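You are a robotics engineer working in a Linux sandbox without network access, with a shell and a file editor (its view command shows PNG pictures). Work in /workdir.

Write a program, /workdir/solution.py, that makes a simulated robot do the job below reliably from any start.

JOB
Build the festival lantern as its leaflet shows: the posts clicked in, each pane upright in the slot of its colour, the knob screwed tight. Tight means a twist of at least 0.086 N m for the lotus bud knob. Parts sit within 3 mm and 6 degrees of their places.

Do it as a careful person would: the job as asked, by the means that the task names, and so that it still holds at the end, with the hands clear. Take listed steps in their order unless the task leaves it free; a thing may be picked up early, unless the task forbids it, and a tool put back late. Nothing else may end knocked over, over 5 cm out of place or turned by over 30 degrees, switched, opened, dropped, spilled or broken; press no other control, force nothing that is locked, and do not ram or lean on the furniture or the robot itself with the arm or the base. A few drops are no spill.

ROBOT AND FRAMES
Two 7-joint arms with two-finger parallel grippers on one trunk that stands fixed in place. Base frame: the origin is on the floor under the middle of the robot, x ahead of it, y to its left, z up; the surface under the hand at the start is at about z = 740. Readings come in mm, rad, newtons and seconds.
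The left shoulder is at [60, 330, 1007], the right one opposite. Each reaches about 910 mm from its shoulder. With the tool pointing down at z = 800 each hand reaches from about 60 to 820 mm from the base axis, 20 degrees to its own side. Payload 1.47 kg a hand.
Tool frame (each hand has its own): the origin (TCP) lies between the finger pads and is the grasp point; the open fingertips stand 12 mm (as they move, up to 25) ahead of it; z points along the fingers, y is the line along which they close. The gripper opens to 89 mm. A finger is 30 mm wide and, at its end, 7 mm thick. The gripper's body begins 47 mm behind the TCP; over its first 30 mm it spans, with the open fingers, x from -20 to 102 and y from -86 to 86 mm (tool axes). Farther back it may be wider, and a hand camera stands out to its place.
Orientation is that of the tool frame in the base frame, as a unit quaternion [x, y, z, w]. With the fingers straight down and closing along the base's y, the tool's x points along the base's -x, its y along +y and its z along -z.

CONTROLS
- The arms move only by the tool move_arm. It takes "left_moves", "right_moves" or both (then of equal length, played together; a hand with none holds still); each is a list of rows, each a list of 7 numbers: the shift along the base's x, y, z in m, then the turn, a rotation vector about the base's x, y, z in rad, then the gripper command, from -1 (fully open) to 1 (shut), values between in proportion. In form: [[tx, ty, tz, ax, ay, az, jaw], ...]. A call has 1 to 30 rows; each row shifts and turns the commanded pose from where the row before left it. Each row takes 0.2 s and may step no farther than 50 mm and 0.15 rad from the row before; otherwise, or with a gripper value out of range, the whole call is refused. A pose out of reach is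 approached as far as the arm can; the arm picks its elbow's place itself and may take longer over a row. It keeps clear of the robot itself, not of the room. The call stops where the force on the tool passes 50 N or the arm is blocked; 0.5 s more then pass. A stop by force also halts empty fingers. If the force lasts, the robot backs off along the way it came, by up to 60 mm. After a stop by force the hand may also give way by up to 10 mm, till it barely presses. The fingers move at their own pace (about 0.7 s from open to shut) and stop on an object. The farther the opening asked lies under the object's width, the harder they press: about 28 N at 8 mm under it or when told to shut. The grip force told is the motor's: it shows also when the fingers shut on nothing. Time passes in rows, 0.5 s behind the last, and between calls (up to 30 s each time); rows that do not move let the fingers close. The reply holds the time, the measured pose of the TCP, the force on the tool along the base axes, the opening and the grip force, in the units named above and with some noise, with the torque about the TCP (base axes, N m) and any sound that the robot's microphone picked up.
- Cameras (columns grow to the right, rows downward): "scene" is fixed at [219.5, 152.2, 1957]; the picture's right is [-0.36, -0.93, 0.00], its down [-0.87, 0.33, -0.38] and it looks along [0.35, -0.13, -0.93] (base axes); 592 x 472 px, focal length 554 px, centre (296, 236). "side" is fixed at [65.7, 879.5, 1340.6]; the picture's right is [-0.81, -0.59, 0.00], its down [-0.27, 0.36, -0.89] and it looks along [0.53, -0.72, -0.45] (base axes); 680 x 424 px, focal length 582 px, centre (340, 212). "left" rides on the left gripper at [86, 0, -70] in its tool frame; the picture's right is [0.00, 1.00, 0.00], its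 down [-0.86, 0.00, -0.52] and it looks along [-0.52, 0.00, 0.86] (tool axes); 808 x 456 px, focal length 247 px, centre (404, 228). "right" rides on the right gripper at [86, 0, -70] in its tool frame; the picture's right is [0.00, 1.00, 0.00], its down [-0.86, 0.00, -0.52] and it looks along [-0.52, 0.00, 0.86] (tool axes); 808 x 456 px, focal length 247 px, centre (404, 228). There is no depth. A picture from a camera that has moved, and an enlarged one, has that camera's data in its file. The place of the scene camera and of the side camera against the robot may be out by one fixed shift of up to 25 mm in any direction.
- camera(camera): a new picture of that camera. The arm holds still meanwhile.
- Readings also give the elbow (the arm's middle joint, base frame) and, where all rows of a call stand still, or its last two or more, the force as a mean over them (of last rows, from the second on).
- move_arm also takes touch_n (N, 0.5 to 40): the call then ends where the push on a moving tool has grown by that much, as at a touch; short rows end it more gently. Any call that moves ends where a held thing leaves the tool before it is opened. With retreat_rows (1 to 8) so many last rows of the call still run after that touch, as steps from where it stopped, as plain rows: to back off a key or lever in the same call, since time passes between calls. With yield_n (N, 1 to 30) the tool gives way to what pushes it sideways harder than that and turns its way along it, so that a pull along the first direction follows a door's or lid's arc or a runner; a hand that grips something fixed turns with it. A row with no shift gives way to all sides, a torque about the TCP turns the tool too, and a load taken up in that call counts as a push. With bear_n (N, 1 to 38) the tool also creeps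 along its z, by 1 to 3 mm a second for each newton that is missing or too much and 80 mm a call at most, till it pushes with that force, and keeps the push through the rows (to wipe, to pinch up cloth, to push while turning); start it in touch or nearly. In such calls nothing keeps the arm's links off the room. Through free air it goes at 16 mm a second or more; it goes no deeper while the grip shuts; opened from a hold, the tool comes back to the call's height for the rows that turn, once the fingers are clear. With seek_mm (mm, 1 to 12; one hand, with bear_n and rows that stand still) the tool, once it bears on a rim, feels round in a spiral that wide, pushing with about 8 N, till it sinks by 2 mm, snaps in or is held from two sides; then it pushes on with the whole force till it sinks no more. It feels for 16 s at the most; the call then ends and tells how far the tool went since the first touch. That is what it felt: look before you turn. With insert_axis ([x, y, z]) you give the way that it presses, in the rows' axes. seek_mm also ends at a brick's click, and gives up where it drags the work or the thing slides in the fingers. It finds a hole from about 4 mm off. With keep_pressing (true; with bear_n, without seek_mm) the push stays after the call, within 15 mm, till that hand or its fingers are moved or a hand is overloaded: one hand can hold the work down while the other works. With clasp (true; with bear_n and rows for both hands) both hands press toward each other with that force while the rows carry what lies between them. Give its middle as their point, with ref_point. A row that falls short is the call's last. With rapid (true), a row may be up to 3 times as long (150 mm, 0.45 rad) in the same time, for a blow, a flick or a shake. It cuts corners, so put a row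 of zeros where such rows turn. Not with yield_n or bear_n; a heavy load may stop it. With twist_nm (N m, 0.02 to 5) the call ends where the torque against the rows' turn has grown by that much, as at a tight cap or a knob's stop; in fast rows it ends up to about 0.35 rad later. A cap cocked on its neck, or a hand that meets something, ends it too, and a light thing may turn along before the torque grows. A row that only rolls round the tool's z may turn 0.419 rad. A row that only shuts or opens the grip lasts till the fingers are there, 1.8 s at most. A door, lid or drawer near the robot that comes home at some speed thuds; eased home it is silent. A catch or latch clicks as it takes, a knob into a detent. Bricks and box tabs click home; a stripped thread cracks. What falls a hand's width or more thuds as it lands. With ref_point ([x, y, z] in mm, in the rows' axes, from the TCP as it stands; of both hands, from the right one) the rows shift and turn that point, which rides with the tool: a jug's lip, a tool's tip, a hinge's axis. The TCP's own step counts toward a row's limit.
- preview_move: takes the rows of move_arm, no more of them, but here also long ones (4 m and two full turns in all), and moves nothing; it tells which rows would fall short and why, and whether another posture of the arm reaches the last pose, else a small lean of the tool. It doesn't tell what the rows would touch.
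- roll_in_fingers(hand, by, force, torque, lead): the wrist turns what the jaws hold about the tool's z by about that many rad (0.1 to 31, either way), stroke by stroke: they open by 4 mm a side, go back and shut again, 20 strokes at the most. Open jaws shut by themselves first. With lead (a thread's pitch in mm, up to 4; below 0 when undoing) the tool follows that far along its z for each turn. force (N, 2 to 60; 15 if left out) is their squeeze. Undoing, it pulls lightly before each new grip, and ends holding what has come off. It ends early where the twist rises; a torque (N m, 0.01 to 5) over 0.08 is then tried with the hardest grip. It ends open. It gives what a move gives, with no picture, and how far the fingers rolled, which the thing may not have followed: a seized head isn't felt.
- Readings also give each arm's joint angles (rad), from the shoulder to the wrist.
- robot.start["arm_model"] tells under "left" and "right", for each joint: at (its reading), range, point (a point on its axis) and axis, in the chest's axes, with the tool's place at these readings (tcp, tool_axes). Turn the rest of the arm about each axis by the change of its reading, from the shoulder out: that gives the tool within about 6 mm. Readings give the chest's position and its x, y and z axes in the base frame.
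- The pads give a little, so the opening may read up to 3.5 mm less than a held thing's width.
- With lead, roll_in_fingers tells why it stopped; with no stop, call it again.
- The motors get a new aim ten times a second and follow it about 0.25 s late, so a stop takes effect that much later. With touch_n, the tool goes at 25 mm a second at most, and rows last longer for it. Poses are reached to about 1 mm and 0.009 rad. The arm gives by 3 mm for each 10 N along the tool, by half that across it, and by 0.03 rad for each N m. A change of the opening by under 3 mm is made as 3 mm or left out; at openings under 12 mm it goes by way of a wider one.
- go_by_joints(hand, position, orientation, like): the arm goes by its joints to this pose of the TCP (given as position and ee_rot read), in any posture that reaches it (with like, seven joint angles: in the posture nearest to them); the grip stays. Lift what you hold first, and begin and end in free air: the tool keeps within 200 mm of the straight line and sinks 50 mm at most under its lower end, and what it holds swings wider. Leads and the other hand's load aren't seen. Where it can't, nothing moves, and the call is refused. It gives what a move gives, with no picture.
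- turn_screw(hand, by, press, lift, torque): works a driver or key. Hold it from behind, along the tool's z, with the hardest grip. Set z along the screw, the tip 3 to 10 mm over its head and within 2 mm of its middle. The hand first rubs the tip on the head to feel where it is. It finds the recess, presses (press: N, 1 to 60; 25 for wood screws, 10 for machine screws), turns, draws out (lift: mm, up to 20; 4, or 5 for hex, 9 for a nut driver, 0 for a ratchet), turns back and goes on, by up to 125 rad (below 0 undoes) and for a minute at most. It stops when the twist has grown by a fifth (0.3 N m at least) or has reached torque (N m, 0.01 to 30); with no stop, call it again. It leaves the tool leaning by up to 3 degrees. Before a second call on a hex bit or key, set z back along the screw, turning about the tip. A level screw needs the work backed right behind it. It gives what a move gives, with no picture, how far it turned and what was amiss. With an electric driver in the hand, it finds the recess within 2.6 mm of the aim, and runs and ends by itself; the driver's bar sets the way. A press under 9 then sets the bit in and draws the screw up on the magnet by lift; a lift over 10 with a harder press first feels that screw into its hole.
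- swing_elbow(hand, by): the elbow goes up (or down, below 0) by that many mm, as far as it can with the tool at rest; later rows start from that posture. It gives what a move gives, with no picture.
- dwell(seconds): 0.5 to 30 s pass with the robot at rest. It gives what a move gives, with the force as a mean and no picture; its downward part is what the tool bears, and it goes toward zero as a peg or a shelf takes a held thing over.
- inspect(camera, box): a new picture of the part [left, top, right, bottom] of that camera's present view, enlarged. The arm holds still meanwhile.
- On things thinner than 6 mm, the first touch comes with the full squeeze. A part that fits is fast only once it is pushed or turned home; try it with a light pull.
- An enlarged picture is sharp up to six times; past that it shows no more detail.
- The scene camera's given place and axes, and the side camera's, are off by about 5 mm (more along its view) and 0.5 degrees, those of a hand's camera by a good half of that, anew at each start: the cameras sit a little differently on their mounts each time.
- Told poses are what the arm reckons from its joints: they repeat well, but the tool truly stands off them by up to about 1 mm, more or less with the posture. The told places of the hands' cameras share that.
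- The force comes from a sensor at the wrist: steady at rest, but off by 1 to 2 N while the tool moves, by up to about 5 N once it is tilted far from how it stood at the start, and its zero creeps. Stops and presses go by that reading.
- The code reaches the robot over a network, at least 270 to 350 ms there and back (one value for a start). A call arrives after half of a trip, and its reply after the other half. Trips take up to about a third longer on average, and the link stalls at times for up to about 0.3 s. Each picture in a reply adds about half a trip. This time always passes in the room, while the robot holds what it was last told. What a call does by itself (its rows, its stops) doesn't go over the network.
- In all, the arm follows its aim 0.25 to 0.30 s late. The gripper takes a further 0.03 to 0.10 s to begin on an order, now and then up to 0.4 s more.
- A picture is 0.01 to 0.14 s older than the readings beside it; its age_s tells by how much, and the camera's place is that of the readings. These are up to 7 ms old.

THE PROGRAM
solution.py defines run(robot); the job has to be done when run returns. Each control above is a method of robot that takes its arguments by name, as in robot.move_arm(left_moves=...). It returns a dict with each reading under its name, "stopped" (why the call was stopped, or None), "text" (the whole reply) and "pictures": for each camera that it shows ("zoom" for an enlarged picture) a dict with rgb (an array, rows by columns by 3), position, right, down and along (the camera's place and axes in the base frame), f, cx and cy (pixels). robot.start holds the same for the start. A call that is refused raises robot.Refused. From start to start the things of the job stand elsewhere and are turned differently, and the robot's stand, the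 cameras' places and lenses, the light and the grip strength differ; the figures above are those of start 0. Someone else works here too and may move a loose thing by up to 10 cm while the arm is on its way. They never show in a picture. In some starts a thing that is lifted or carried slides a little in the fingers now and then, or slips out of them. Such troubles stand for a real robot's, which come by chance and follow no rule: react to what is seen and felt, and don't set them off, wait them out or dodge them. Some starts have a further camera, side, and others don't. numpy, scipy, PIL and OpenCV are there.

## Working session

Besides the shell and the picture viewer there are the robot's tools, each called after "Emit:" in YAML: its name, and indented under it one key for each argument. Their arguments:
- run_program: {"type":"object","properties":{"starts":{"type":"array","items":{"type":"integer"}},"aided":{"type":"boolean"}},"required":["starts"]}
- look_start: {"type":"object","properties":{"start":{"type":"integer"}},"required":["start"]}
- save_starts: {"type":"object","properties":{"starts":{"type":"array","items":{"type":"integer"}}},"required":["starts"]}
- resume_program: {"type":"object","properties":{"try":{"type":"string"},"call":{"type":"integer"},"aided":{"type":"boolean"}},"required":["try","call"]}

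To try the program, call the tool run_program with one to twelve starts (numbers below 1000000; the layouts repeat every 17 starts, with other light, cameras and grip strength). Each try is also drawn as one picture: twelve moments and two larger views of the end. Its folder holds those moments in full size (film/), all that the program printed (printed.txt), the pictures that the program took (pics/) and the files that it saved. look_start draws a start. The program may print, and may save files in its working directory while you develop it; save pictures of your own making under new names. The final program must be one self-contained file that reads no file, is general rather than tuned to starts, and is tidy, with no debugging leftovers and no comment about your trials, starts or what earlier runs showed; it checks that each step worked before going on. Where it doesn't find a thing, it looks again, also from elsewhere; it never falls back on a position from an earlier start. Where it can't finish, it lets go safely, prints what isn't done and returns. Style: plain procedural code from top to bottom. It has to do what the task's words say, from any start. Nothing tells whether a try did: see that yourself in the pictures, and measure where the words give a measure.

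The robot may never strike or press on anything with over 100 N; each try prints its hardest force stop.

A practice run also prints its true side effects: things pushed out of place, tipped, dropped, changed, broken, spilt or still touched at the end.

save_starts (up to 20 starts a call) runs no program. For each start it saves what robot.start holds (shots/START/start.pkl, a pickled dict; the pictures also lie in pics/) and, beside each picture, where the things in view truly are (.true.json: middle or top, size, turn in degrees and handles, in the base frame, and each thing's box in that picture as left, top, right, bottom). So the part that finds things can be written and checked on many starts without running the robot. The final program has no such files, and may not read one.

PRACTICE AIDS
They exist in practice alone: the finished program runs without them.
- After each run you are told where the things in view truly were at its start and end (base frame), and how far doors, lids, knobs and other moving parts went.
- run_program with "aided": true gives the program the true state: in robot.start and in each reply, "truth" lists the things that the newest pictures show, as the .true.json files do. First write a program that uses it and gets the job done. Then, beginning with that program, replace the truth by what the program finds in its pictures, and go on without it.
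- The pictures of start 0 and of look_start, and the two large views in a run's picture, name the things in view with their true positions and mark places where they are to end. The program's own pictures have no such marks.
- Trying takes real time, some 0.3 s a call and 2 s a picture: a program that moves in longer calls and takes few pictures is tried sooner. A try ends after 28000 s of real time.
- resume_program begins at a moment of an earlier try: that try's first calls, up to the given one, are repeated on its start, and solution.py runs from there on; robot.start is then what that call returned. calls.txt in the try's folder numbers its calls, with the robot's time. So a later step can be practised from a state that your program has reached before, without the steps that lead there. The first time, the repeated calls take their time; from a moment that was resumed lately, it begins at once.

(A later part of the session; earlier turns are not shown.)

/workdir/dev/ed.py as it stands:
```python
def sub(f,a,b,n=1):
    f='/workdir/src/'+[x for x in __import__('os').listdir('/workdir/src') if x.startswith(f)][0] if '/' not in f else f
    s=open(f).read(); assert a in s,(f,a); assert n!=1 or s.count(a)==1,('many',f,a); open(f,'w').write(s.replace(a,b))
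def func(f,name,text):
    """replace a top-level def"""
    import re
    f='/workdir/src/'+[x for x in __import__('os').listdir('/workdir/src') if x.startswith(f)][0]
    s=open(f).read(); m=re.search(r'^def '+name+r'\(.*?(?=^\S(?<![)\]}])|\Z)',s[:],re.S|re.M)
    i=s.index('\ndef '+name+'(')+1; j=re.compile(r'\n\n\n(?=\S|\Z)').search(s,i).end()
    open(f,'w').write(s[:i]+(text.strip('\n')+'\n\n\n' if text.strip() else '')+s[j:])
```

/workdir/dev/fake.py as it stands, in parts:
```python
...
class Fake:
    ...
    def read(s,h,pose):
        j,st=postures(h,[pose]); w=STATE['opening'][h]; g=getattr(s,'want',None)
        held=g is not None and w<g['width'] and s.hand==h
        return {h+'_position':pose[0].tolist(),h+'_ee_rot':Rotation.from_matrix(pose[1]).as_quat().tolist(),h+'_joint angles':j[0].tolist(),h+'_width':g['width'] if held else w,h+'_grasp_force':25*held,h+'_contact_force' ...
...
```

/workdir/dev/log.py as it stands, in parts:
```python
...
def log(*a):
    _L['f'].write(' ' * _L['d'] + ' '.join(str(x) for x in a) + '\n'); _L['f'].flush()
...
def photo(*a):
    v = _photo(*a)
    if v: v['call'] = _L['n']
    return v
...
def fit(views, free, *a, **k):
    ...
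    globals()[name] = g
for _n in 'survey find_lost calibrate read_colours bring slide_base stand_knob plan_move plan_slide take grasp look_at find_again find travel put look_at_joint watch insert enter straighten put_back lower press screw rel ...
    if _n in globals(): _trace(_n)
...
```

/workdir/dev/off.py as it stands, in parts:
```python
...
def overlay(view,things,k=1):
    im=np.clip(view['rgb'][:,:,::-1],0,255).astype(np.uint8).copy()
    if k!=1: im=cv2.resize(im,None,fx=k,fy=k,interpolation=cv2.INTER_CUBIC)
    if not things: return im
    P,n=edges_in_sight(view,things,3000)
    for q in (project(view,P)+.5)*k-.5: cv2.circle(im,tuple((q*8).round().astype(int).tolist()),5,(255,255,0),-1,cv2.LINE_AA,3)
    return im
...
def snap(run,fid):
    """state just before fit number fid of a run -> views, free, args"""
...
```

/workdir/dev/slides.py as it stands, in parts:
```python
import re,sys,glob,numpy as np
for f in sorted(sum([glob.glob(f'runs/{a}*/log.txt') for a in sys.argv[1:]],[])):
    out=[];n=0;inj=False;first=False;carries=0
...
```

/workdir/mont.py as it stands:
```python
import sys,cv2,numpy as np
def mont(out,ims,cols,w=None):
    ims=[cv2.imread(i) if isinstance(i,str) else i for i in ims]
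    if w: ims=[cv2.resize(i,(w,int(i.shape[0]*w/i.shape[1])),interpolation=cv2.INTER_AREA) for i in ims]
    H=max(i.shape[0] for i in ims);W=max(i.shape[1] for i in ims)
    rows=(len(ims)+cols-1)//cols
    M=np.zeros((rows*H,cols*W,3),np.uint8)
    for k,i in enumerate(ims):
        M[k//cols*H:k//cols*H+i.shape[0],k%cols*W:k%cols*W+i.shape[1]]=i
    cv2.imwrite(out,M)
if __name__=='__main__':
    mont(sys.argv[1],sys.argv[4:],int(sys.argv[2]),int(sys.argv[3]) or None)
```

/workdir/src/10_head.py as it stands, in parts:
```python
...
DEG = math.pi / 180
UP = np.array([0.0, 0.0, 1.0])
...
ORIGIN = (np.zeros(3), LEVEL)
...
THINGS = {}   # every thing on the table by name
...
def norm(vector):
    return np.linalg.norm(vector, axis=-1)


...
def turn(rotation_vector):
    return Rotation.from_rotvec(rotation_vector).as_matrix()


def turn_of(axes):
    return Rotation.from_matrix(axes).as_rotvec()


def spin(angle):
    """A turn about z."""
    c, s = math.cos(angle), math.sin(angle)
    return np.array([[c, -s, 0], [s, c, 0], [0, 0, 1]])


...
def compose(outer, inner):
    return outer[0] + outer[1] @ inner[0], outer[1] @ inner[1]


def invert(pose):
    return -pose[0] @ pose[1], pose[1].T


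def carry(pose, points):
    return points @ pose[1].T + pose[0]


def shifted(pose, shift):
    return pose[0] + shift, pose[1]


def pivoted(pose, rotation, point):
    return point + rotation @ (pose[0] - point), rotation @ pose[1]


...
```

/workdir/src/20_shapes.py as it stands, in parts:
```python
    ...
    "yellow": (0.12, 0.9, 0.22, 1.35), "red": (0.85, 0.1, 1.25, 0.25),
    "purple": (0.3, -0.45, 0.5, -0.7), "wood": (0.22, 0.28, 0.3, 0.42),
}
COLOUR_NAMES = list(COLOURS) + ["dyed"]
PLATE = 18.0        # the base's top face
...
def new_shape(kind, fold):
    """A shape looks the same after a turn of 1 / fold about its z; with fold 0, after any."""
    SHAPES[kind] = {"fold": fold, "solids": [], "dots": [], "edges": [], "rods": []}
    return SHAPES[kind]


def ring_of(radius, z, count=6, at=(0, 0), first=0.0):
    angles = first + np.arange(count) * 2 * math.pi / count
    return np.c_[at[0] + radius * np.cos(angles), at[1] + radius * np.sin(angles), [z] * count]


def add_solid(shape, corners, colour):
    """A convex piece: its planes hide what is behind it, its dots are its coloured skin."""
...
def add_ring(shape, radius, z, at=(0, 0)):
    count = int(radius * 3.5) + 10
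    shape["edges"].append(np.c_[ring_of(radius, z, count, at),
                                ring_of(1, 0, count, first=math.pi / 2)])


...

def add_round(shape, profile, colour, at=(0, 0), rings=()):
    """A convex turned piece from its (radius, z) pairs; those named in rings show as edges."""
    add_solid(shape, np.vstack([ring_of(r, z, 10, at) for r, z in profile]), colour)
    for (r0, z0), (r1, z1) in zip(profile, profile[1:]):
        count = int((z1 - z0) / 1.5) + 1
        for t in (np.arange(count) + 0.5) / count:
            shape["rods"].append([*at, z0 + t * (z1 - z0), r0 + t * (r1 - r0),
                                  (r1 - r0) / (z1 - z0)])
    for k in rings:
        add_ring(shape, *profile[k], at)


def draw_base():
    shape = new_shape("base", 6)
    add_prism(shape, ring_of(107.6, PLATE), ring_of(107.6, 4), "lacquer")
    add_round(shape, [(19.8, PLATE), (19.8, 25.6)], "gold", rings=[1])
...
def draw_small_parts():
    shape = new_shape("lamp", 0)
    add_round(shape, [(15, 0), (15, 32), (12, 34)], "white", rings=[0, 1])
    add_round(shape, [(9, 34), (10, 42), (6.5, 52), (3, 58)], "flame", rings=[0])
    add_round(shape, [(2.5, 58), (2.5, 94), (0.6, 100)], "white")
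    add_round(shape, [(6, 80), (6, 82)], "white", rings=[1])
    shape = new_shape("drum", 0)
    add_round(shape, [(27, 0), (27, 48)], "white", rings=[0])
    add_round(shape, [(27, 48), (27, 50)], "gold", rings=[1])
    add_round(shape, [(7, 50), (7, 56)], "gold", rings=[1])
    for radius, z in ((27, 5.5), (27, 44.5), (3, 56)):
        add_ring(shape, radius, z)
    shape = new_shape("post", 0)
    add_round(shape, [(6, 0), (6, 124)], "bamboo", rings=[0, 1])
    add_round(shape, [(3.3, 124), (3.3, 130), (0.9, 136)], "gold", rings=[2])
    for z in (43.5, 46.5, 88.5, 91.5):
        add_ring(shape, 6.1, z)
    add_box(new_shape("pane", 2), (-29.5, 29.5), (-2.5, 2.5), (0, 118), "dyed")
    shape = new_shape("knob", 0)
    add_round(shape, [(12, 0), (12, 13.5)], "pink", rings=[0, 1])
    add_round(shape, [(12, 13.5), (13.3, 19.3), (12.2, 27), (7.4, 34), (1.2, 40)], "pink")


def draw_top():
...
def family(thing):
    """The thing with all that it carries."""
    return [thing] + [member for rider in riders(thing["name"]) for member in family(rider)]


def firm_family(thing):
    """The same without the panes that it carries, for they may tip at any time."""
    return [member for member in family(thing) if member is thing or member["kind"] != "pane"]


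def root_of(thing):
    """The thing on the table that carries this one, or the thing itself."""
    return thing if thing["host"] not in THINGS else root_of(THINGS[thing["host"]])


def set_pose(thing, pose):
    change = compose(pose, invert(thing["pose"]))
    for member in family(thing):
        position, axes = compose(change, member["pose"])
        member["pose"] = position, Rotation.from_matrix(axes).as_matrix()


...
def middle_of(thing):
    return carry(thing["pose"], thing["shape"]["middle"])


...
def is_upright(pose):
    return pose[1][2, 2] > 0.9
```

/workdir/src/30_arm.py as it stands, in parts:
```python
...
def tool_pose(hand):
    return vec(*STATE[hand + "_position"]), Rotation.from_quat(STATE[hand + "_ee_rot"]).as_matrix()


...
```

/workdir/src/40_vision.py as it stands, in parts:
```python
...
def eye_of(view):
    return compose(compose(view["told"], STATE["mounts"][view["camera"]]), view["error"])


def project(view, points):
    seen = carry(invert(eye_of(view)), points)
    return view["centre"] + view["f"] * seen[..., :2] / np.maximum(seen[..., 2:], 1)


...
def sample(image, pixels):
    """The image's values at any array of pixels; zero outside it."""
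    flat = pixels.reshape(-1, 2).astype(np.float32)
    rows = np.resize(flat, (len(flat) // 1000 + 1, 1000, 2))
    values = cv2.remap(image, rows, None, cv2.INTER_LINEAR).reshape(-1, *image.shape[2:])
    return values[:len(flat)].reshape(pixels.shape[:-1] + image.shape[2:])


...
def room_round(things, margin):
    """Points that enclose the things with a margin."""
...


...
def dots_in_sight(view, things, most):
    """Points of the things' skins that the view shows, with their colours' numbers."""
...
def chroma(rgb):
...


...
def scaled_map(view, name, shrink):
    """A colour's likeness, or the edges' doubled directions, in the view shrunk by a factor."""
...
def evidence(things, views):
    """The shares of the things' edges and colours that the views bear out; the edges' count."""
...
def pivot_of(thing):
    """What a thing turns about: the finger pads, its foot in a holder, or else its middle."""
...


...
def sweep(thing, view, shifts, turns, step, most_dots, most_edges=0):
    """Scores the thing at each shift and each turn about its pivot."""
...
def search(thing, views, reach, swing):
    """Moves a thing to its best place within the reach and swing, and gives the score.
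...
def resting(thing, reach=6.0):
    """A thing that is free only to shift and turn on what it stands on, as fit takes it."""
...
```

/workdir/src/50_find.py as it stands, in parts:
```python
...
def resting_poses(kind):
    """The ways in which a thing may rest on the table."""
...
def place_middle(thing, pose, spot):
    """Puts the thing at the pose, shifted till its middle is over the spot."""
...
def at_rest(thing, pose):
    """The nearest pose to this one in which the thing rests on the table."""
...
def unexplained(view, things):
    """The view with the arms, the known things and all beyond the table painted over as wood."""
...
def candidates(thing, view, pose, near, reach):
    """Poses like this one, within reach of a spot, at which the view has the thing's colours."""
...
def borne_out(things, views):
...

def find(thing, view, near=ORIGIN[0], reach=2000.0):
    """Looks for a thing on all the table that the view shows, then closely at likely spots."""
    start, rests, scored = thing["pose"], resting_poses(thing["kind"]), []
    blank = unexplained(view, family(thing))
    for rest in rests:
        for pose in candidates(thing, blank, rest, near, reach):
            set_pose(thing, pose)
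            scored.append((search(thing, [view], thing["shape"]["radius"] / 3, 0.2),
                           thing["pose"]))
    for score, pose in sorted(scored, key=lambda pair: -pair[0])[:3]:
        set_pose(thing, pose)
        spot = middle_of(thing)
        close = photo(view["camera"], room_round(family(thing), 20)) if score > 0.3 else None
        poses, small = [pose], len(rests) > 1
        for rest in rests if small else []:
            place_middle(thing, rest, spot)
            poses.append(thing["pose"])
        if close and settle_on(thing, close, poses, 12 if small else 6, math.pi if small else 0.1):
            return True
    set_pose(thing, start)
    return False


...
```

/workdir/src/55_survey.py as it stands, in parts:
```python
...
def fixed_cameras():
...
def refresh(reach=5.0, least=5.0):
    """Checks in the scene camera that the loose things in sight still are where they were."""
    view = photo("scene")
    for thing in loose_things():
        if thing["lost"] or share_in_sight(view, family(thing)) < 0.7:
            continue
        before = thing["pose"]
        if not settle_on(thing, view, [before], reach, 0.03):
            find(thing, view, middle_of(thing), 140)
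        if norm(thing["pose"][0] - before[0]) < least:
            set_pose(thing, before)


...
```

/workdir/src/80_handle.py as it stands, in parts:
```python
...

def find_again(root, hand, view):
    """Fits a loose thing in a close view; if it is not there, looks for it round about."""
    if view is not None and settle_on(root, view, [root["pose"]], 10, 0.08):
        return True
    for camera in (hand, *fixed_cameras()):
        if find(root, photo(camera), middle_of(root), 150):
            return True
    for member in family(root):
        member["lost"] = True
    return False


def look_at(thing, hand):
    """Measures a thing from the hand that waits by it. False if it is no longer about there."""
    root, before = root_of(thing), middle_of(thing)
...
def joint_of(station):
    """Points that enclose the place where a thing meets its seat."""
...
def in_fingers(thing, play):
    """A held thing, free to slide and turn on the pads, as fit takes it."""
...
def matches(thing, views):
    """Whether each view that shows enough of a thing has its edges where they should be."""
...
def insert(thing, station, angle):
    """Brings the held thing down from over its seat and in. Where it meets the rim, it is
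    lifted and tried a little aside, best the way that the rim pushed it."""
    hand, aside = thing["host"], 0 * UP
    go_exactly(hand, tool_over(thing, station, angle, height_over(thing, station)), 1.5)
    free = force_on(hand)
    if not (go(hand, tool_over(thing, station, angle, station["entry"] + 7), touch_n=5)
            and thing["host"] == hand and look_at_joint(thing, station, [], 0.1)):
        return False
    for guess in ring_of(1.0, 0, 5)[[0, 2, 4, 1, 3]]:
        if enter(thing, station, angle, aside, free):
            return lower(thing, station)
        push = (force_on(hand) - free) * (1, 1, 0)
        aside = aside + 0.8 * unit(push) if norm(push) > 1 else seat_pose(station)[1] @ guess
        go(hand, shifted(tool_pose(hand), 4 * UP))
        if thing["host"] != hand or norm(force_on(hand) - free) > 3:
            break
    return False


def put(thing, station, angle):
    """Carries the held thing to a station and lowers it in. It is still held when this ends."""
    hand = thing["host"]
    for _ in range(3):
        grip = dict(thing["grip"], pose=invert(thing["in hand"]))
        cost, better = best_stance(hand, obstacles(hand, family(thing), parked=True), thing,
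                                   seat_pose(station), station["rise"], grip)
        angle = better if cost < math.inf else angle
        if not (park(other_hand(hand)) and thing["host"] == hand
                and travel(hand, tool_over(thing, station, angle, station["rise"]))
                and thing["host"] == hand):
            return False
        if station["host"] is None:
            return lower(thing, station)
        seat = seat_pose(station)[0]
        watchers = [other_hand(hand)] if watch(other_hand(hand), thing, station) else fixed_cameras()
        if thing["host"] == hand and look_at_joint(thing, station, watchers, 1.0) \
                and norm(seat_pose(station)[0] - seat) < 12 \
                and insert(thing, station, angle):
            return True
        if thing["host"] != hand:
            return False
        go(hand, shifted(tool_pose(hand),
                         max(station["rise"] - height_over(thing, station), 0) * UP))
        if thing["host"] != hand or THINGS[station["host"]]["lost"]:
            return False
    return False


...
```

```bash
cd /workdir && for f in runs/0{08,09,10,11,12,13,14,15,16,17}*/log.txt; do awk -v f=$f '/> grasp knob/{g=$5; h=$4; on=1; w=""} on&&/ w /{for(i=1;i<=NF;i++) if($i=="w") w=w" "$(i+1)} on&&/< grasp/{n=split(w,a," "); printf "%s %s %s w=%s/%s; ", h,g,$3,a[n],a[n-2]; on=0; any=1} END{if(any) print f}' $f; done | sed 's/\/26.6//g; s/runs\///; s/\/log.txt//' | cut -c1-330; cat dev/fake.py | head -70
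```

```text
left grip-30 False w=44.6/44.6; left grip-30 True w=26.7/44.6; 008_start6
left grip-30 True w=26.7/44.6; 009_start6
left grip60 True w=26.7/45.2; right grip0 True w=26.7/44.9; 014_start6
right grip60 False w=41.3/17.2; left grip60 False w=41.3/41.3; left grip60 True w=24.2/41.3; left grip-30 True w=26.1/41.7; 015_start0
right grip60 True w=26.6/41.0; 015_start12
right grip60 True w=26.5/41.3; 017_start0
left grip90 True w=26.7/41.6; left grip60 True w=26.5/42.1; left grip60 True w=25.9/42.1; left grip-30 False w=41.6/; left grip0 False w=41.3/39.2; left grip0 False w=41.3/41.3; left grip60 False w=/; left grip-30 False w=/; 017_start10
right grip60 True w=26.6/41.0; 017_start12
right grip60 False w=42.0/18.1; right grip-30 False w=42.0/; left grip60 True w=26.5/41.2; 017_start7
# kinematic dry run with perfect sight: tests planning and routes only
exec(open('/workdir/dev/off.py').read())
KN={0:(404,46),1:(769,64),2:(503,155),3:(787,76),4:(498,35),5:(740,246),6:(761,66),7:(495,305),8:(521,356),9:(503,175),10:(731,213),11:(435,167),12:(513,253),13:(493,366),14:(760,120),15:(398,99),16:(432,358)}
LF={0:(807,307),1:(942,194),2:(835,289),3:(923,257),4:(952,304),5:(967,237),6:(961,314),7:(933,261),8:(914,358),9:(890,289),10:(935,335),11:(928,360),12:(951,296),13:(944,306),14:(919,258),15:(838,362),16:(936,328)}
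class Fake:
    Refused=ValueError
    def __init__(s,d): s.start=d; s.t=0; s.worst=0
    def read(s,h,pose):
        j,st=postures(h,[pose]); w=STATE['opening'][h]; g=getattr(s,'want',None)
        held=g is not None and w<g['width'] and s.hand==h
        return {h+'_position':pose[0].tolist(),h+'_ee_rot':Rotation.from_matrix(pose[1]).as_quat().tolist(),h+'_joint angles':j[0].tolist(),h+'_width':g['width'] if held else w,h+'_grasp_force':25*held,h+'_contact_force':[0,0,0],'stopped':None,'text':'snap twist'}
    def move_arm(s,**k):
        h='left' if 'left_moves' in k else 'right'; rows=np.array(k[h+'_moves']); s.t+=.2*len(rows)+.85
        assert norm(rows[:,:3]).max()<.05 and norm(rows[:,3:6]).max()<.15,(norm(rows[:,:3]).max(),norm(rows[:,3:6]).max())
        return s.read(h,STATE['aim'][h])
    def go_by_joints(s,hand,position,orientation,like): return s.read(hand,(vec(*position),Rotation.from_quat(orientation).as_matrix()))
    def roll_in_fingers(s,hand,**k): return s.read(hand,STATE['aim'][hand])
def survey():
    list_things(); T=truth(S); g=np.random.default_rng(SEED); J=lambda: g.uniform(-JIT,JIT,2)
    N={'lantern base':'base','lantern lamp':'lamp','shadow drum':'drum','top frame':'frame','lantern roof':'roof'}
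    P=pickle.load(open('data/layouts.pkl','rb'))[S]
    for k,(x,y,a) in P.items(): set_pose(THINGS[k],(vec(x,y,TABLE),spin(a*DEG)))
    r=resting_poses('knob')[0]; place_middle(THINGS['knob'],(r[0],spin(g.uniform(0,6.28))@r[1]),KN[S]); place_middle(THINGS['leaflet'],(vec(0,0,TABLE),LEVEL),LF[S])
    for t in THINGS.values(): t['lost']=False
    ps=sorted(of_kind('pane'),key=lambda p:p['pose'][0][0])
    for p,c in zip(ps,'green orange red blue purple yellow'.split()): p['colour']=c
    STATE['slots']=dict(zip(PANE_ORDER,SLOTS[::-1])); return True
def refresh(*a): pass
def look_at(*a): return True
def look_at_joint(*a): return True
def photo(*a): return None
def look_over_panes(): pass
def fit_seated(t,st,v):
    set_pose(t,(seat_pose(st)[0],t['pose'][1])); t['host']=st['host']; return True
def screw(*a): return True
def lower(thing,station):
    h=thing['host']; go(h,shifted(tool_pose(h),-height_over(thing,station)*UP)); return True
def insert(thing,station,angle): go(thing['host'],tool_over(thing,station,angle,0)); return True
_w=watch
def watch(*a):
    ok=_w(*a)
    if not ok: OUT.append('NOWATCH')
    elif os.environ.get('WV'): OUT.append(str(np.round(tool_pose(a[0])[0]-seat_pose(a[2])[0]).astype(int).tolist()).replace(' ','')+'%.1f'%STATE[a[0]+'_joint angles'][1])
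    return ok
def press(*a): return True
_g=grasp
def grasp(thing,hand,grip,angle):
    STATE['robot'].want=grip; STATE['robot'].hand=hand; ok=_g(thing,hand,grip,angle)
    OUT.append(f"{thing['name'].replace(' ','')[:5] if thing['kind'] not in('post','pane') else thing['kind'][:2]}{hand[0].upper()}{grip['tilt']}{'e' if grip['width']==59 else ''}{'' if ok else '!'}"); return ok
_t=travel
def travel(h,g):
    ok=_t(h,g)
    if not ok: OUT.append('NOROUTE')
    return ok
JIT=0;SEED=0
if __name__=='__main__':
  for S in eval(sys.argv[1]):
    SEED=S+100*int(sys.argv[2]); OUT=[]; t0=time.time(); R=Fake(pickle.load(open(f'shots/{S}/start.pkl','rb'))); take_stock(R)
    for h in HANDS: go_by_joints(h,parking_pose(h))
    u=build(); print(S,f'{time.time()-t0:.0f}s sim{R.t:.0f}',u or 'OK',THINGS['base']['pose'][0][:2].round(),' '.join(OUT),flush=True)awk: fatal: cannot open file `runs/016*/log.txt' for reading: No such file or directory
```

```bash
cd /workdir && cat > /tmp/e.py <<'E'
exec(open('dev/ed.py').read())
# shapes: creases for rounded outlines, knob's hole
sub('20','''"edges": [], "rods": []}''','''"edges": [], "rods": [], "bends": []}''')
func('20','add_round','''
def add_round(shape, profile, colour, at=(0, 0), rings=()):
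    """A convex turned piece from its (radius, z) pairs; those named in rings show as edges."""
    add_solid(shape, np.vstack([ring_of(r, z, 10, at) for r, z in profile]), colour)
    slopes = [(r1 - r0) / (z1 - z0) for (r0, z0), (r1, z1) in zip(profile, profile[1:])]
    for (r0, z0), (r1, z1), slope in zip(profile, profile[1:], slopes):
        count = int((z1 - z0) / 1.5) + 1
        for t in (np.arange(count) + 0.5) / count:
            shape["rods"].append([*at, z0 + t * (z1 - z0), r0 + t * (r1 - r0), slope])
    for (radius, z), below, above in zip(profile[1:], slopes, slopes[1:]):
        for slope in np.linspace(below, above, int(radius * abs(above - below) * 2.5) + 2):
            shape["rods"].append([*at, z, radius, slope])
    for k in rings:
        add_ring(shape, *profile[k], at)
''')
sub('20','''"rods": [], "bends": []}''','''"rods": []}''')
sub('20','''(7.4, 34), (1.2, 40)], "pink")
''','''(7.4, 34), (1.2, 40)], "pink")
    add_ring(shape, 3, 0)
''')
E
python3 /tmp/e.py; cat > dev/t7.py <<'E'
exec(open('/workdir/dev/off.py').read())
ims=[]
for run,f in (('017_start10',56),('017_start10',43),('017_start10',102),('017_start7',32),('015_start0',32),('017_start7',54)):
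    vs,free,a=snap(run,f); t=free[0][0]; fit(vs,free); print(t['pose'][0],np.round(evidence([t],vs),2))
    im=overlay(vs[0],[t]); c=project(vs[0],middle_of(t)).astype(int); ims.append(cv2.resize(im[max(c[1]-150,0):c[1]+150,max(c[0]-150,0):c[0]+150],(450,450)))
cv2.imwrite('v/a.png',np.vstack([np.hstack(ims[:3]),np.hstack(ims[3:])]))
E
python3 dev/t7.py
```

```text
[499.77 542.41 751.64] [  0.84   0.77 150.  ]
[713.7  230.64 751.77] [  0.87   0.82 197.  ]
[497.15 536.63 751.52] [  0.88   0.82 186.  ]
[516.25 298.53 751.71] [  0.82   0.78 149.  ]
[417.02  66.83 751.98] [  0.91   0.84 149.  ]
[ 464.84 -326.77  739.59] [  0.87   0.7  150.  ]
```

View /workdir/v/a.png

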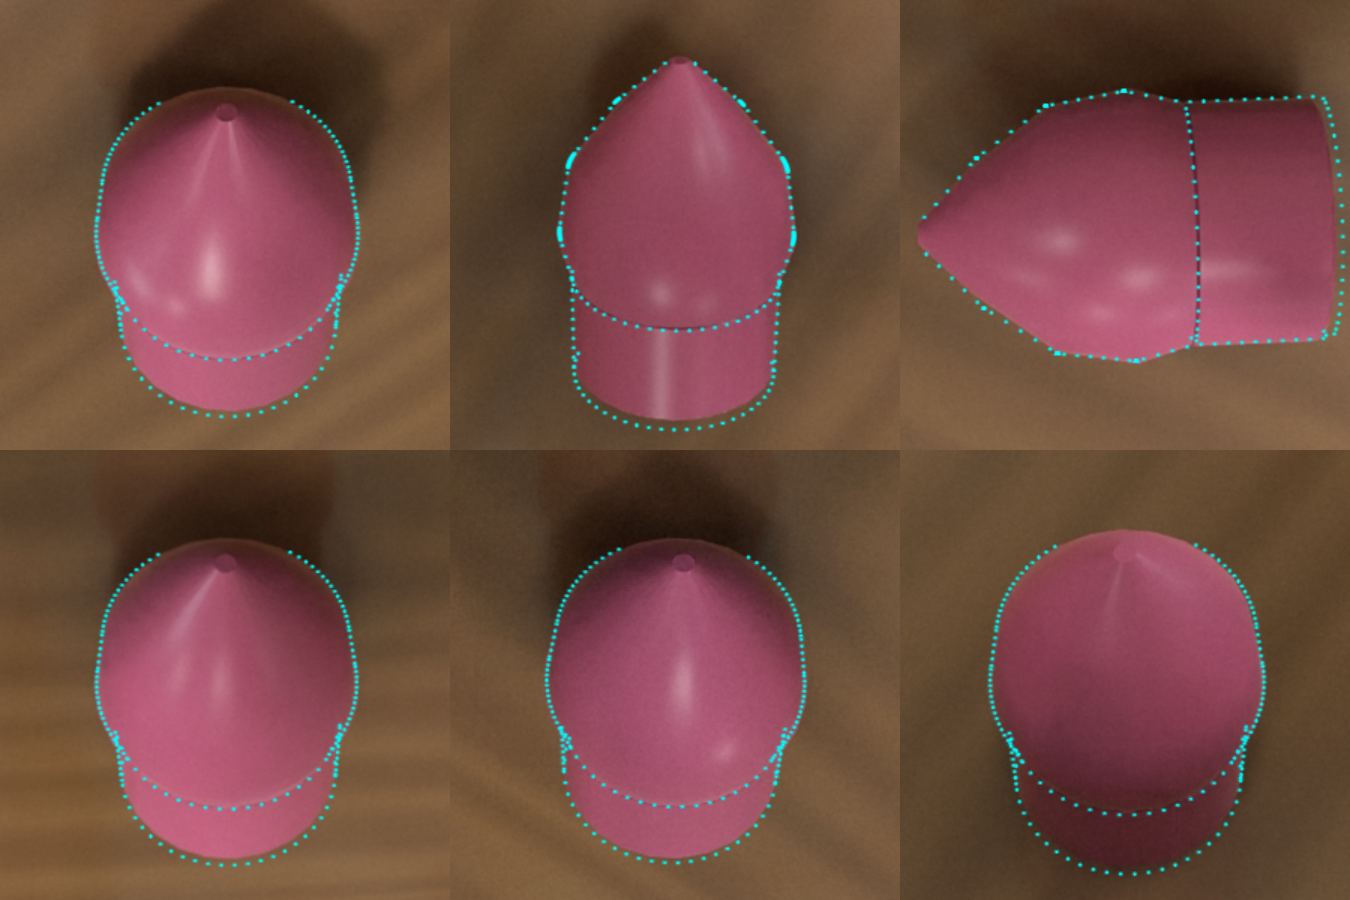

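```bash
cd /workdir && cat > /tmp/e.py <<'E'
exec(open('dev/ed.py').read())
func('50','settle_on','''
def merit_of(thing, views):
    """How well the views agree with a thing as it is posed, for choosing between poses."""
    still = np.zeros((1, 3))
    return evidence(firm_family(thing), views)[0] + np.mean(
        [sweep(thing, view, still, still, 1.0, 150, 250) for view in views])


def settle_on(thing, view, poses, reach, swing):
    """Fits a resting thing from each of these poses; keeps the best if the view bears it out."""
    members, start, scored = family(thing), thing["pose"], []
    for pose in poses:
        set_pose(thing, at_rest(thing, pose))
        search(thing, [view], reach, swing)
        fit([view], [resting(thing)])
        scored.append((merit_of(thing, [view]), thing["pose"], view["error"]))
    _, pose, view["error"] = max(scored, key=lambda row: row[0])
    set_pose(thing, pose)
    if not borne_out(members, [view]):
        set_pose(thing, start)
        return False
    for member in members:
        member["lost"] = False
    return True


def settle_anyhow(thing, view):
    """Fits a thing that is about where it is posed, but may stand or lie in any way."""
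    rests, start = resting_poses(thing["kind"]), thing["pose"]
    if len(rests) == 1 and is_upright(rests[0]):
        return settle_on(thing, view, [start], 10, 0.1)
    eye, poses = eye_of(view)[0], [start]
    ray = middle_of(thing) - eye
    for position, axes in rests:
        height = carry((position, axes), thing["shape"]["middle"])[2]
        for yaw in np.arange(1 if is_upright((position, axes)) else 4) * math.pi / 2:
            place_middle(thing, (position, spin(yaw) @ axes),
                         eye + ray * (height - eye[2]) / min(ray[2], -1))
            poses.append(thing["pose"])
    set_pose(thing, start)
    return settle_on(thing, view, poses, 12, 0.85)
''')
func('50','find','''
def find(thing, view, near=ORIGIN[0], reach=2000.0):
    """Looks for a thing on all the table that the view shows, then closely at likely spots."""
    start, scored = thing["pose"], []
    blank = unexplained(view, family(thing))
    for rest in resting_poses(thing["kind"]):
        for pose in candidates(thing, blank, rest, near, reach):
            set_pose(thing, pose)
            scored.append((search(thing, [view], thing["shape"]["radius"] / 3, 0.2),
                           thing["pose"]))
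    for score, pose in sorted(scored, key=lambda pair: -pair[0])[:3]:
        set_pose(thing, pose)
        close = photo(view["camera"], room_round(family(thing), 20)) if score > 0.3 else None
        if close and settle_anyhow(thing, close):
            return True
    set_pose(thing, start)
    return False
''')
func('80','find_again','''
def find_again(root, hand, view):
    """Fits a loose thing in a close view; if it is not there, looks for it round about."""
    if view is not None:
        there = settle_on(root, view, [root["pose"]], 10, 0.08)
        if there and evidence(firm_family(root), [view])[0] > 0.75 or settle_anyhow(root, view):
            return True
    for camera in (hand, *fixed_cameras()):
        if find(root, photo(camera), middle_of(root), 150):
            return True
    for member in family(root):
        member["lost"] = True
    return False
''')
func('80','look_at_joint','''
def fit_held(thing, root, views, play):
    fit(views, [in_fingers(thing, play), resting(root, 2.0)])
    return merit_of(thing, views), thing["pose"], root["pose"], [view["error"] for view in views]


def look_at_joint(thing, station, watchers):
    """Measures the held thing and what it goes into, in the same pictures. False if either is
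    not as it should be. Only a watching camera can tell if the thing slid in the fingers."""
    hand, root = thing["host"], root_of(THINGS[station["host"]])
    views = [photo(hand), photo(hand, joint_of(station))]
    views += [photo(camera, np.r_[room_round([thing], 35), joint_of(station)])
              for camera in watchers]
    views = [view for view in views if view]
    set_pose(root, at_rest(root, root["pose"]))
    starts = thing["pose"], root["pose"]
    best = fit_held(thing, root, views, 1.0 if watchers else 0.1)
    if watchers and not matches(root, views):
        set_pose(root, starts[1])
        search(root, views, 8, 0.05)
        best = fit_held(thing, root, views, 1.0)
    if watchers:
        set_pose(thing, starts[0])
        search(thing, views[-len(watchers):], 28, 0.6)
        slid = fit_held(thing, root, views, 1.0)
        best = slid if slid[0] > best[0] + 0.03 else best
    set_pose(root, best[2])
    set_pose(thing, best[1])
    for view, error in zip(views, best[3]):
        view["error"] = error
    if matches(thing, views):
        thing["in hand"] = compose(invert(tool_pose(hand)), thing["pose"])
    if not matches(root, views):
        set_pose(root, starts[1])
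        find_again(root, hand, None)
        return False
    return matches(thing, views)
''')
sub('80','look_at_joint(thing, station, [], 0.1)','look_at_joint(thing, station, [])')
sub('80','look_at_joint(thing, station, watchers, 1.0)','look_at_joint(thing, station, watchers)')
E
python3 /tmp/e.py; cat > dev/t8.py <<'E'
exec(open('/workdir/dev/off.py').read())
import re
for run,f in (('017_start10',67),('017_start10',68),('017_start10',79),('017_start10',80),('017_start10',90),('017_start10',56),('017_start7',54),('015_start0',43),('015_start0',52),('017_start7',43)):
    vs,free,a=snap(run,f); t=free[0][0]; t0=time.time(); ok=settle_anyhow(t,vs[0]); print(run,f,ok,t['pose'][0],t['pose'][1][:,2],np.round(evidence([t],vs),2),'%.1fs'%(time.time()-t0))
def highs(run):
    L=open(glob.glob(f'runs/{run}*/log.txt')[0]).read().split('\n')
    return [int(re.search(r'fit \[(\d+)',L[i+1])[1]) for i,l in enumerate(L) if '> look_at_joint' in l and '[] 0.1' not in l and 'fit [' in L[i+1]]
for run in ('021_start7','018_start7','017_start7','017_start0','014_start6'):
  for f in highs(run)[:13 if run[2]=='7' else 3]:
    vs,free,a=snap(run,f); t,root=free[0][0],free[1][0]; s=t['pose']; t0=time.time()
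    b=fit_held(t,root,vs,1.0); set_pose(t,s); search(t,vs[2:],28,.6); c=fit_held(t,root,vs,1.0)
    print(run,f,t['name'],'%.2f %.2f'%(b[0],c[0]),(c[1][0]-b[1][0]).round(1),'%.1f'%(norm(turn_of(c[1][1]@b[1][1].T))/DEG),'%.1fs'%(time.time()-t0))
E
python3 dev/t8.py
```

```text
017_start10 67 True [507.36 552.72 751.57] [-0.65  0.76  0.07] [  0.9    0.86 218.  ] 2.1s
017_start10 68 True [492.93 548.23 751.67] [-0.5   0.86  0.07] [  0.95   0.84 197.  ] 2.1s
017_start10 79 True [495.24 546.91 751.49] [-0.51  0.86  0.07] [  0.92   0.81 243.  ] 2.4s
017_start10 80 True [495.13 546.87 751.52] [-0.51  0.86  0.07] [  0.89   0.79 242.  ] 1.8s
017_start10 90 True [494.39 545.99 751.69] [-0.51  0.85  0.07] [  0.9    0.82 206.  ] 1.7s
017_start10 56 True [499.77 542.42 751.65] [-0.61  0.79  0.07] [  0.84   0.77 150.  ] 2.1s
017_start7 54 True [ 464.78 -326.68  739.62] [0. 0. 1.] [  0.87   0.73 150.  ] 1.6s
015_start0 43 True [404.63 -55.31 751.52] [0.94 0.34 0.07] [  0.86   0.84 222.  ] 2.0s
015_start0 52 True [403.82 -54.74 751.54] [0.94 0.34 0.07] [  0.94   0.86 200.  ] 2.3s
017_start7 43 True [413.77 202.02 752.03] [0.69 0.72 0.07] [  0.65   0.78 129.  ] 1.6s
021_start7 34 pane 1 1.94 2.26 [ -0.1   0.2 -23.2] 0.1 1.1s
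021_start7 37 pane 1 1.94 2.27 [ -0.    0.4 -23.1] 0.2 0.9s
021_start7 42 pane 1 1.90 2.21 [ -0.1   0.2 -22.6] 0.1 1.1s
018_start7 34 pane 1 2.04 2.23 [ -0.1   0.1 -16.5] 0.4 0.9s
018_start7 39 pane 1 2.06 2.23 [ -0.   -0.3 -16.2] 0.3 1.0s
018_start7 44 pane 1 2.02 2.23 [ -0.1   0.1 -16.1] 0.1 0.9s
017_start7 65 lamp 2.16 2.17 [0. 0. 0.] 0.0 1.0s
017_start7 79 drum 2.05 0.92 [ 8.9  6.3 42.5] 4.5 0.9s
017_start7 108 post 2 1.57 1.57 [ 0.  -0.  -0.1] 0.1 0.9s
017_start7 122 post 1 1.62 1.62 [ 0.  0. -0.] 0.0 1.0s
017_start7 137 post 4 1.58 1.57 [-0.   0.  -0.1] 0.1 1.0s
017_start7 151 post 3 1.68 1.68 [0.  0.  0.1] 0.1 1.0s
017_start7 166 post 6 1.51 1.51 [-0.1  0.  -0.1] 0.0 1.1s
017_start7 179 post 5 2.12 2.11 [ 0.  -0.   0.3] 0.0 0.8s
017_start7 190 post 5 1.54 1.54 [ 0. -0. -0.] 0.0 1.1s
017_start7 203 pane 2 2.18 2.17 [-0.  0.  0.] 0.0 1.0s
017_start7 217 pane 4 2.24 2.24 [ 0.  -0.1 -0.2] 0.0 1.0s
017_start7 230 pane 4 2.25 2.25 [-0.   0.  -0.2] 0.0 0.9s
017_start0 44 lamp 2.18 2.19 [-0.  0.  0.] 0.0 1.1s
017_start0 57 drum 2.07 2.07 [ 0.1  0.  -0.1] 0.1 1.0s
017_start0 88 post 2 1.54 1.53 [ 0.  -0.   0.2] 0.0 1.1s
017_start0 100 post 1 1.51 1.51 [-0.   0.  -0.1] 0.0 1.1s
017_start0 112 post 4 1.54 1.54 [ 0. -0. -0.] 0.1 1.2s
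017_start0 124 post 3 1.53 1.53 [-0.  0. -0.] 0.0 1.1s
017_start0 137 post 6 1.54 1.54 [ 0.  -0.  -0.1] 0.1 1.0s
017_start0 152 post 5 1.58 1.57 [ 0. -0. -0.] 0.0 1.2s
017_start0 165 pane 2 2.11 2.28 [-0.4  0.3 -3.7] 0.3 1.1s
017_start0 173 pane 2 2.03 2.07 [-0.1  0.1 -0.1] 0.0 1.0s
017_start0 187 pane 4 2.18 2.16 [0.1 0.5 0.6] 0.1 1.0s
014_start6 6 roof 2.40 2.43 [ 0.   0.1 -0.2] 0.1 1.7s
014_start6 23 knob 1.95 1.91 [-0.1  0.   0.5] 1.3 0.7s
```

```bash
cd /workdir && cat > dev/t8.py <<'E'
exec(open('/workdir/dev/off.py').read())
import re
def highs(run):
    L=open(glob.glob(f'runs/{run}*/log.txt')[0]).read().split('\n')
    return [int(re.search(r'fit \[(\d+)',L[i+1])[1]) for i,l in enumerate(L) if '> look_at_joint' in l and '[]' not in l and 'fit [' in L[i+1]]
if __name__=='__main__':
 for run in sys.argv[1:]:
  for f in highs(run)[:10]:
    vs,free,a=snap(run,f); t,root=free[0][0],free[1][0]; true=fit_held(t,root,vs,1.0)[1]; out=[]
    tool=tool_pose(t['host'])
    for dz,ang in ((4,0),(9,0),(20,0),(6,.12),(3,-.3)):
        s=shifted(pivoted(true,turn(ang*tool[1][:,1]),pivot_of(t)),dz*UP); set_pose(t,s)
        b=fit_held(t,root,vs,1.0); set_pose(t,s); search(t,vs[2:],28,.6); c=fit_held(t,root,vs,1.0); w=c if c[0]>b[0]+.03 else b
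        out.append('%.1f(%+.2f)'%(norm(w[1][0]-true[0]),c[0]-b[0]))
    print(run,f,t['name'],len(vs),*out)
E
python3 dev/t8.py 017_start7 017_start12 014_start6
```

```text
017_start7 65 lamp 3 0.1(-0.00) 0.0(+0.64) 0.0(+0.82) 0.0(+0.91) 0.0(+0.93)
017_start7 79 drum 3 4.1(-0.77) 8.6(-0.12) 19.8(-0.39) 6.0(-0.22) 15.1(-0.06)
017_start7 108 post 2 3 0.1(+0.15) 0.1(+0.25) 0.1(+0.31) 0.5(+0.53) 0.3(+0.61)
017_start7 122 post 1 3 0.0(+0.20) 0.1(+0.33) 0.1(+0.42) 0.1(+0.65) 0.1(+0.69)
017_start7 137 post 4 3 0.2(+0.22) 0.3(+0.30) 0.3(+0.25) 0.3(+0.58) 0.3(+0.53)
017_start7 151 post 3 3 0.2(+0.31) 0.3(+0.49) 0.3(+0.44) 0.1(+0.86) 0.1(+0.68)
017_start7 166 post 6 3 0.1(+0.20) 0.2(+0.27) 0.3(+0.28) 0.3(+0.67) 0.3(+0.57)
017_start7 179 post 5 3 0.4(+0.11) 0.4(+0.28) 1.2(+0.35) 1.3(+1.02) 0.4(+1.42)
017_start7 190 post 5 3 0.0(+0.19) 0.7(+0.23) 0.5(+0.27) 0.2(+0.57) 0.2(+0.59)
017_start7 203 pane 2 3 0.2(+0.10) 0.2(+0.22) 0.2(+0.31) 0.2(+0.70) 0.2(+1.13)
017_start12 44 lamp 3 0.4(+0.03) 0.1(+0.57) 0.1(+0.81) 0.1(+0.76) 0.8(+0.59)
017_start12 66 drum 3 0.9(-0.69) 5.8(-0.32) 41.0(+0.09) 4.9(-0.29) 0.4(+0.59)
017_start12 97 post 2 3 0.1(+0.25) 0.1(+0.30) 0.1(+0.40) 0.2(+0.62) 0.2(+0.66)
017_start12 111 post 1 3 0.1(+0.22) 0.1(+0.39) 0.1(+0.45) 0.1(+0.71) 0.1(+0.76)
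017_start12 126 post 4 3 0.1(+0.22) 0.3(+0.26) 0.4(+0.35) 0.2(+0.67) 0.3(+0.57)
017_start12 141 post 3 3 0.3(+0.21) 0.2(+0.31) 0.3(+0.33) 0.2(+0.62) 0.2(+0.63)
017_start12 157 post 6 3 0.2(+0.21) 0.2(+0.28) 0.4(+0.38) 0.3(+0.67) 0.1(+0.52)
017_start12 170 post 5 3 0.2(+0.24) 0.2(+0.33) 0.3(+0.29) 0.2(+0.85) 0.2(+0.53)
017_start12 186 pane 5 3 0.2(+0.17) 0.3(+0.31) 0.3(+0.46) 0.3(+0.79) 0.3(+1.20)
017_start12 209 pane 3 3 0.4(+0.16) 0.6(+0.24) 0.6(+0.30) 0.6(+0.50) 0.6(+1.11)
014_start6 6 roof 3 0.3(+0.46) 0.4(+1.18) 0.3(+1.40) 0.4(+1.11) 0.6(+1.13)
014_start6 23 knob 3 0.5(+0.21) 0.5(+0.95) 0.6(+0.85) 0.2(+0.63) 0.2(+0.36)
```

```bash
cd /workdir && cat > /tmp/t.py <<'E'
exec(open('/workdir/dev/off.py').read())
ims=[]
for run,f in (('017_start7',79),('017_start12',66),('017_start0',57)):
    vs,free,a=snap(run,f); t,root=free[0][0],free[1][0]; fit_held(t,root,vs,1.0); v=vs[2]
    im=overlay(v,[t]); w=scaled_map(v,'white',1); g=scaled_map(v,'gold',1)
    m=(np.dstack([w,(w+g).clip(0,1),(w+g).clip(0,1)])*255).astype(np.uint8); k=400/im.shape[0]
    ims.append(np.vstack([cv2.resize(x,None,fx=k,fy=k)[:400] for x in (im,m)]))
    d,c=dots_in_sight(v,[t],200); tn=chroma(sample(v['rgb'],project(v,d))); print([(COLOUR_NAMES[k],(c==k).sum(),np.percentile(tn[c==k],[25,50,75],axis=0).round(2).tolist()) for k in set(c)])
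cv2.imwrite('v/a.png',np.hstack(ims))
E
python3 /tmp/t.py
```

```text
[('gold', np.int64(8), [[0.11, 0.23], [0.12, 0.26], [0.15, 0.36]]), ('white', np.int64(189), [[0.12, 0.23], [0.13, 0.25], [0.26, 0.27]])]
[('gold', np.int64(5), [[0.11, 0.27], [0.3, 0.81], [0.31, 1.07]]), ('white', np.int64(195), [[0.13, 0.2], [0.14, 0.25], [0.26, 0.27]])]
[('gold', np.int64(89), [[0.13, 0.26], [0.24, 0.52], [0.31, 0.82]]), ('white', np.int64(111), [[0.15, 0.23], [0.17, 0.28], [0.56, 0.3]])]
```

View /workdir/v/a.png

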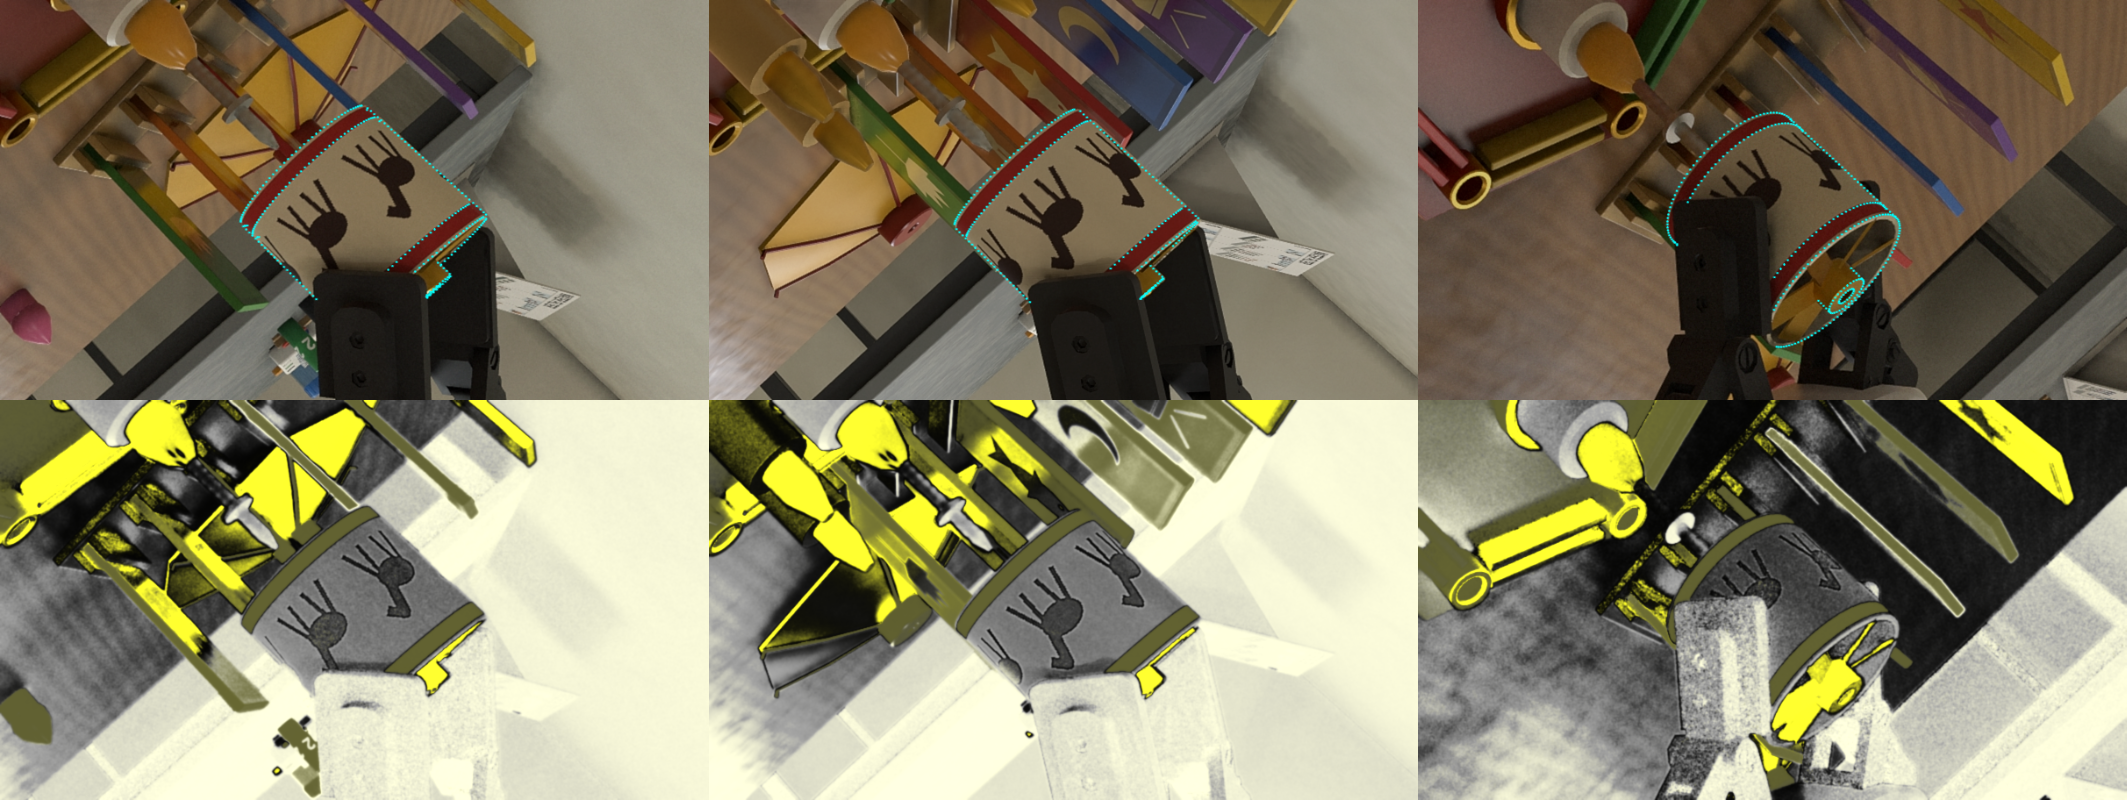

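```bash
cd /workdir && cat > /tmp/e.py <<'E'
exec(open('dev/ed.py').read())
sub('20','''    add_round(shape, [(27, 0), (27, 48)], "white", rings=[0])
    add_round(shape, [(27, 48), (27, 50)], "gold", rings=[1])
    add_round(shape, [(7, 50), (7, 56)], "gold", rings=[1])
    for radius, z in ((27, 5.5), (27, 44.5), (3, 56)):
        add_ring(shape, radius, z)
''','''    add_round(shape, [(27, 0), (27, 5.5)], "red", rings=[0, 1])
    add_round(shape, [(27, 5.5), (27, 44.5)], "paper", rings=[1])
    add_round(shape, [(27, 44.5), (27, 48.8)], "red")
    add_round(shape, [(27, 48.8), (27, 50)], "gold", rings=[1])
    add_round(shape, [(7, 50), (7, 56)], "gold", rings=[1])
    add_ring(shape, 3, 56)
''')
sub('20','''    "purple": (0.3, -0.45, 0.5, -0.7), "wood": (0.22, 0.28, 0.3, 0.42),
''','''    "purple": (0.3, -0.45, 0.5, -0.7), "wood": (0.22, 0.28, 0.3, 0.42),
    "paper": (0.11, 0.22, 0.15, 0.29),
''')
E
python3 /tmp/e.py; python3 dev/t8.py 017_start7 017_start12 017_start0 | grep drum; cat dev/t1.py
```

```text
017_start7 79 drum 3 0.8(+0.50) 0.6(+0.71) 1.0(+0.97) 0.9(+0.57) 0.6(+0.68)
017_start12 66 drum 3 0.2(+0.18) 0.0(+0.67) 1.6(+0.89) 0.4(+0.62) 0.3(+0.68)
017_start0 57 drum 3 2.3(+0.27) 0.3(+0.82) 0.2(+1.10) 3.2(+0.56) 1.8(+0.74)
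exec(open('/workdir/dev/off.py').read())
ims=[]
for s in eval(sys.argv[1]):
    take_stock(Still(pickle.load(open(f'data/parked{s}.pkl','rb')))); v=STATE['first views']['scene']; T={t['name'].split()[-1] if 'pane' not in t['name'] else t['name']:t for t in truth(s)}
    out=[];t0=time.time();off=np.zeros(2)
    for k in ('leaflet','base','roof','frame','rack','block','drum','lamp','knob'):
        t=add_thing(k,k)
        if k=='rack':
            for i in range(6): add_thing(f'pane {i}','pane',(vec(0,35*i-87.5,6),np.eye(3)),'rack')
        if k=='block':
            for i,q in enumerate(grid((-40,0,40),(-20,20),[5])): add_thing(f'post {i}','post',(q,np.eye(3)),'block')
        ok=find(t,v); z=photo('scene',room_round(family(t),10)) if ok else None
        e=evidence(family(t),[z]) if ok else (0,0); d=middle_of(t)[:2]
        if k in T:
            d=d-T[k]['centre'][:2]
            if k=='base': off=d.copy()
        if k!='base': d-=off
        out.append(f"{k}{'' if ok else '!!'}{'' if is_upright(t['pose']) else 'L'} {d.round().astype(int).tolist()} {e[0]:.2f} {e[1]:.2f}")
        if ok and k in sys.argv[2:]: ims.append(cv2.resize(overlay(z,family(t)),None,fx=400/max(z['rgb'].shape),fy=400/max(z['rgb'].shape),interpolation=cv2.INTER_AREA))
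    print(s,round(time.time()-t0),'|'.join(out).replace(', ',',').replace(' 0.',' .'),flush=True)
if ims: mont('v/a.png',ims,5)
```

```bash
cd /workdir && python3 dev/t1.py 'range(9)' | sed 's/leaflet.*|drum/drum/' 
```

```text
0 20 drum [2,0] .67 .35|lamp [3,-2] .51 .59|knobL [404,46] .76 .82
1 18 drum [7,-1] .69 .48|lamp [5,0] .37 .59|knobL [769,63] .42 .85
2 20 drum [2,1] .56 .37|lamp [4,2] .66 .59|knobL [503,155] .48 .75
3 19 drum [8,-8] .55 .45|lamp [8,-6] .52 .61|knobL [787,76] .39 .83
4 20 drum [-4,1] .69 .42|lamp [-6,2] .54 .56|knobL [498,35] .87 .84
5 21 drum [0,0] .77 .37|lamp [-1,0] .49 .65|knobL [741,247] .72 .78
6 20 drum [2,1] .57 .39|lamp [0,5] .49 .56|knobL [760,66] .91 .83
7 19 drum [8,2] .64 .45|lamp [6,1] .42 .58|knobL [495,304] .72 .86
8 21 drum [8,-3] .67 .42|lamp [5,0] .49 .55|knobL [522,356] .66 .79
```

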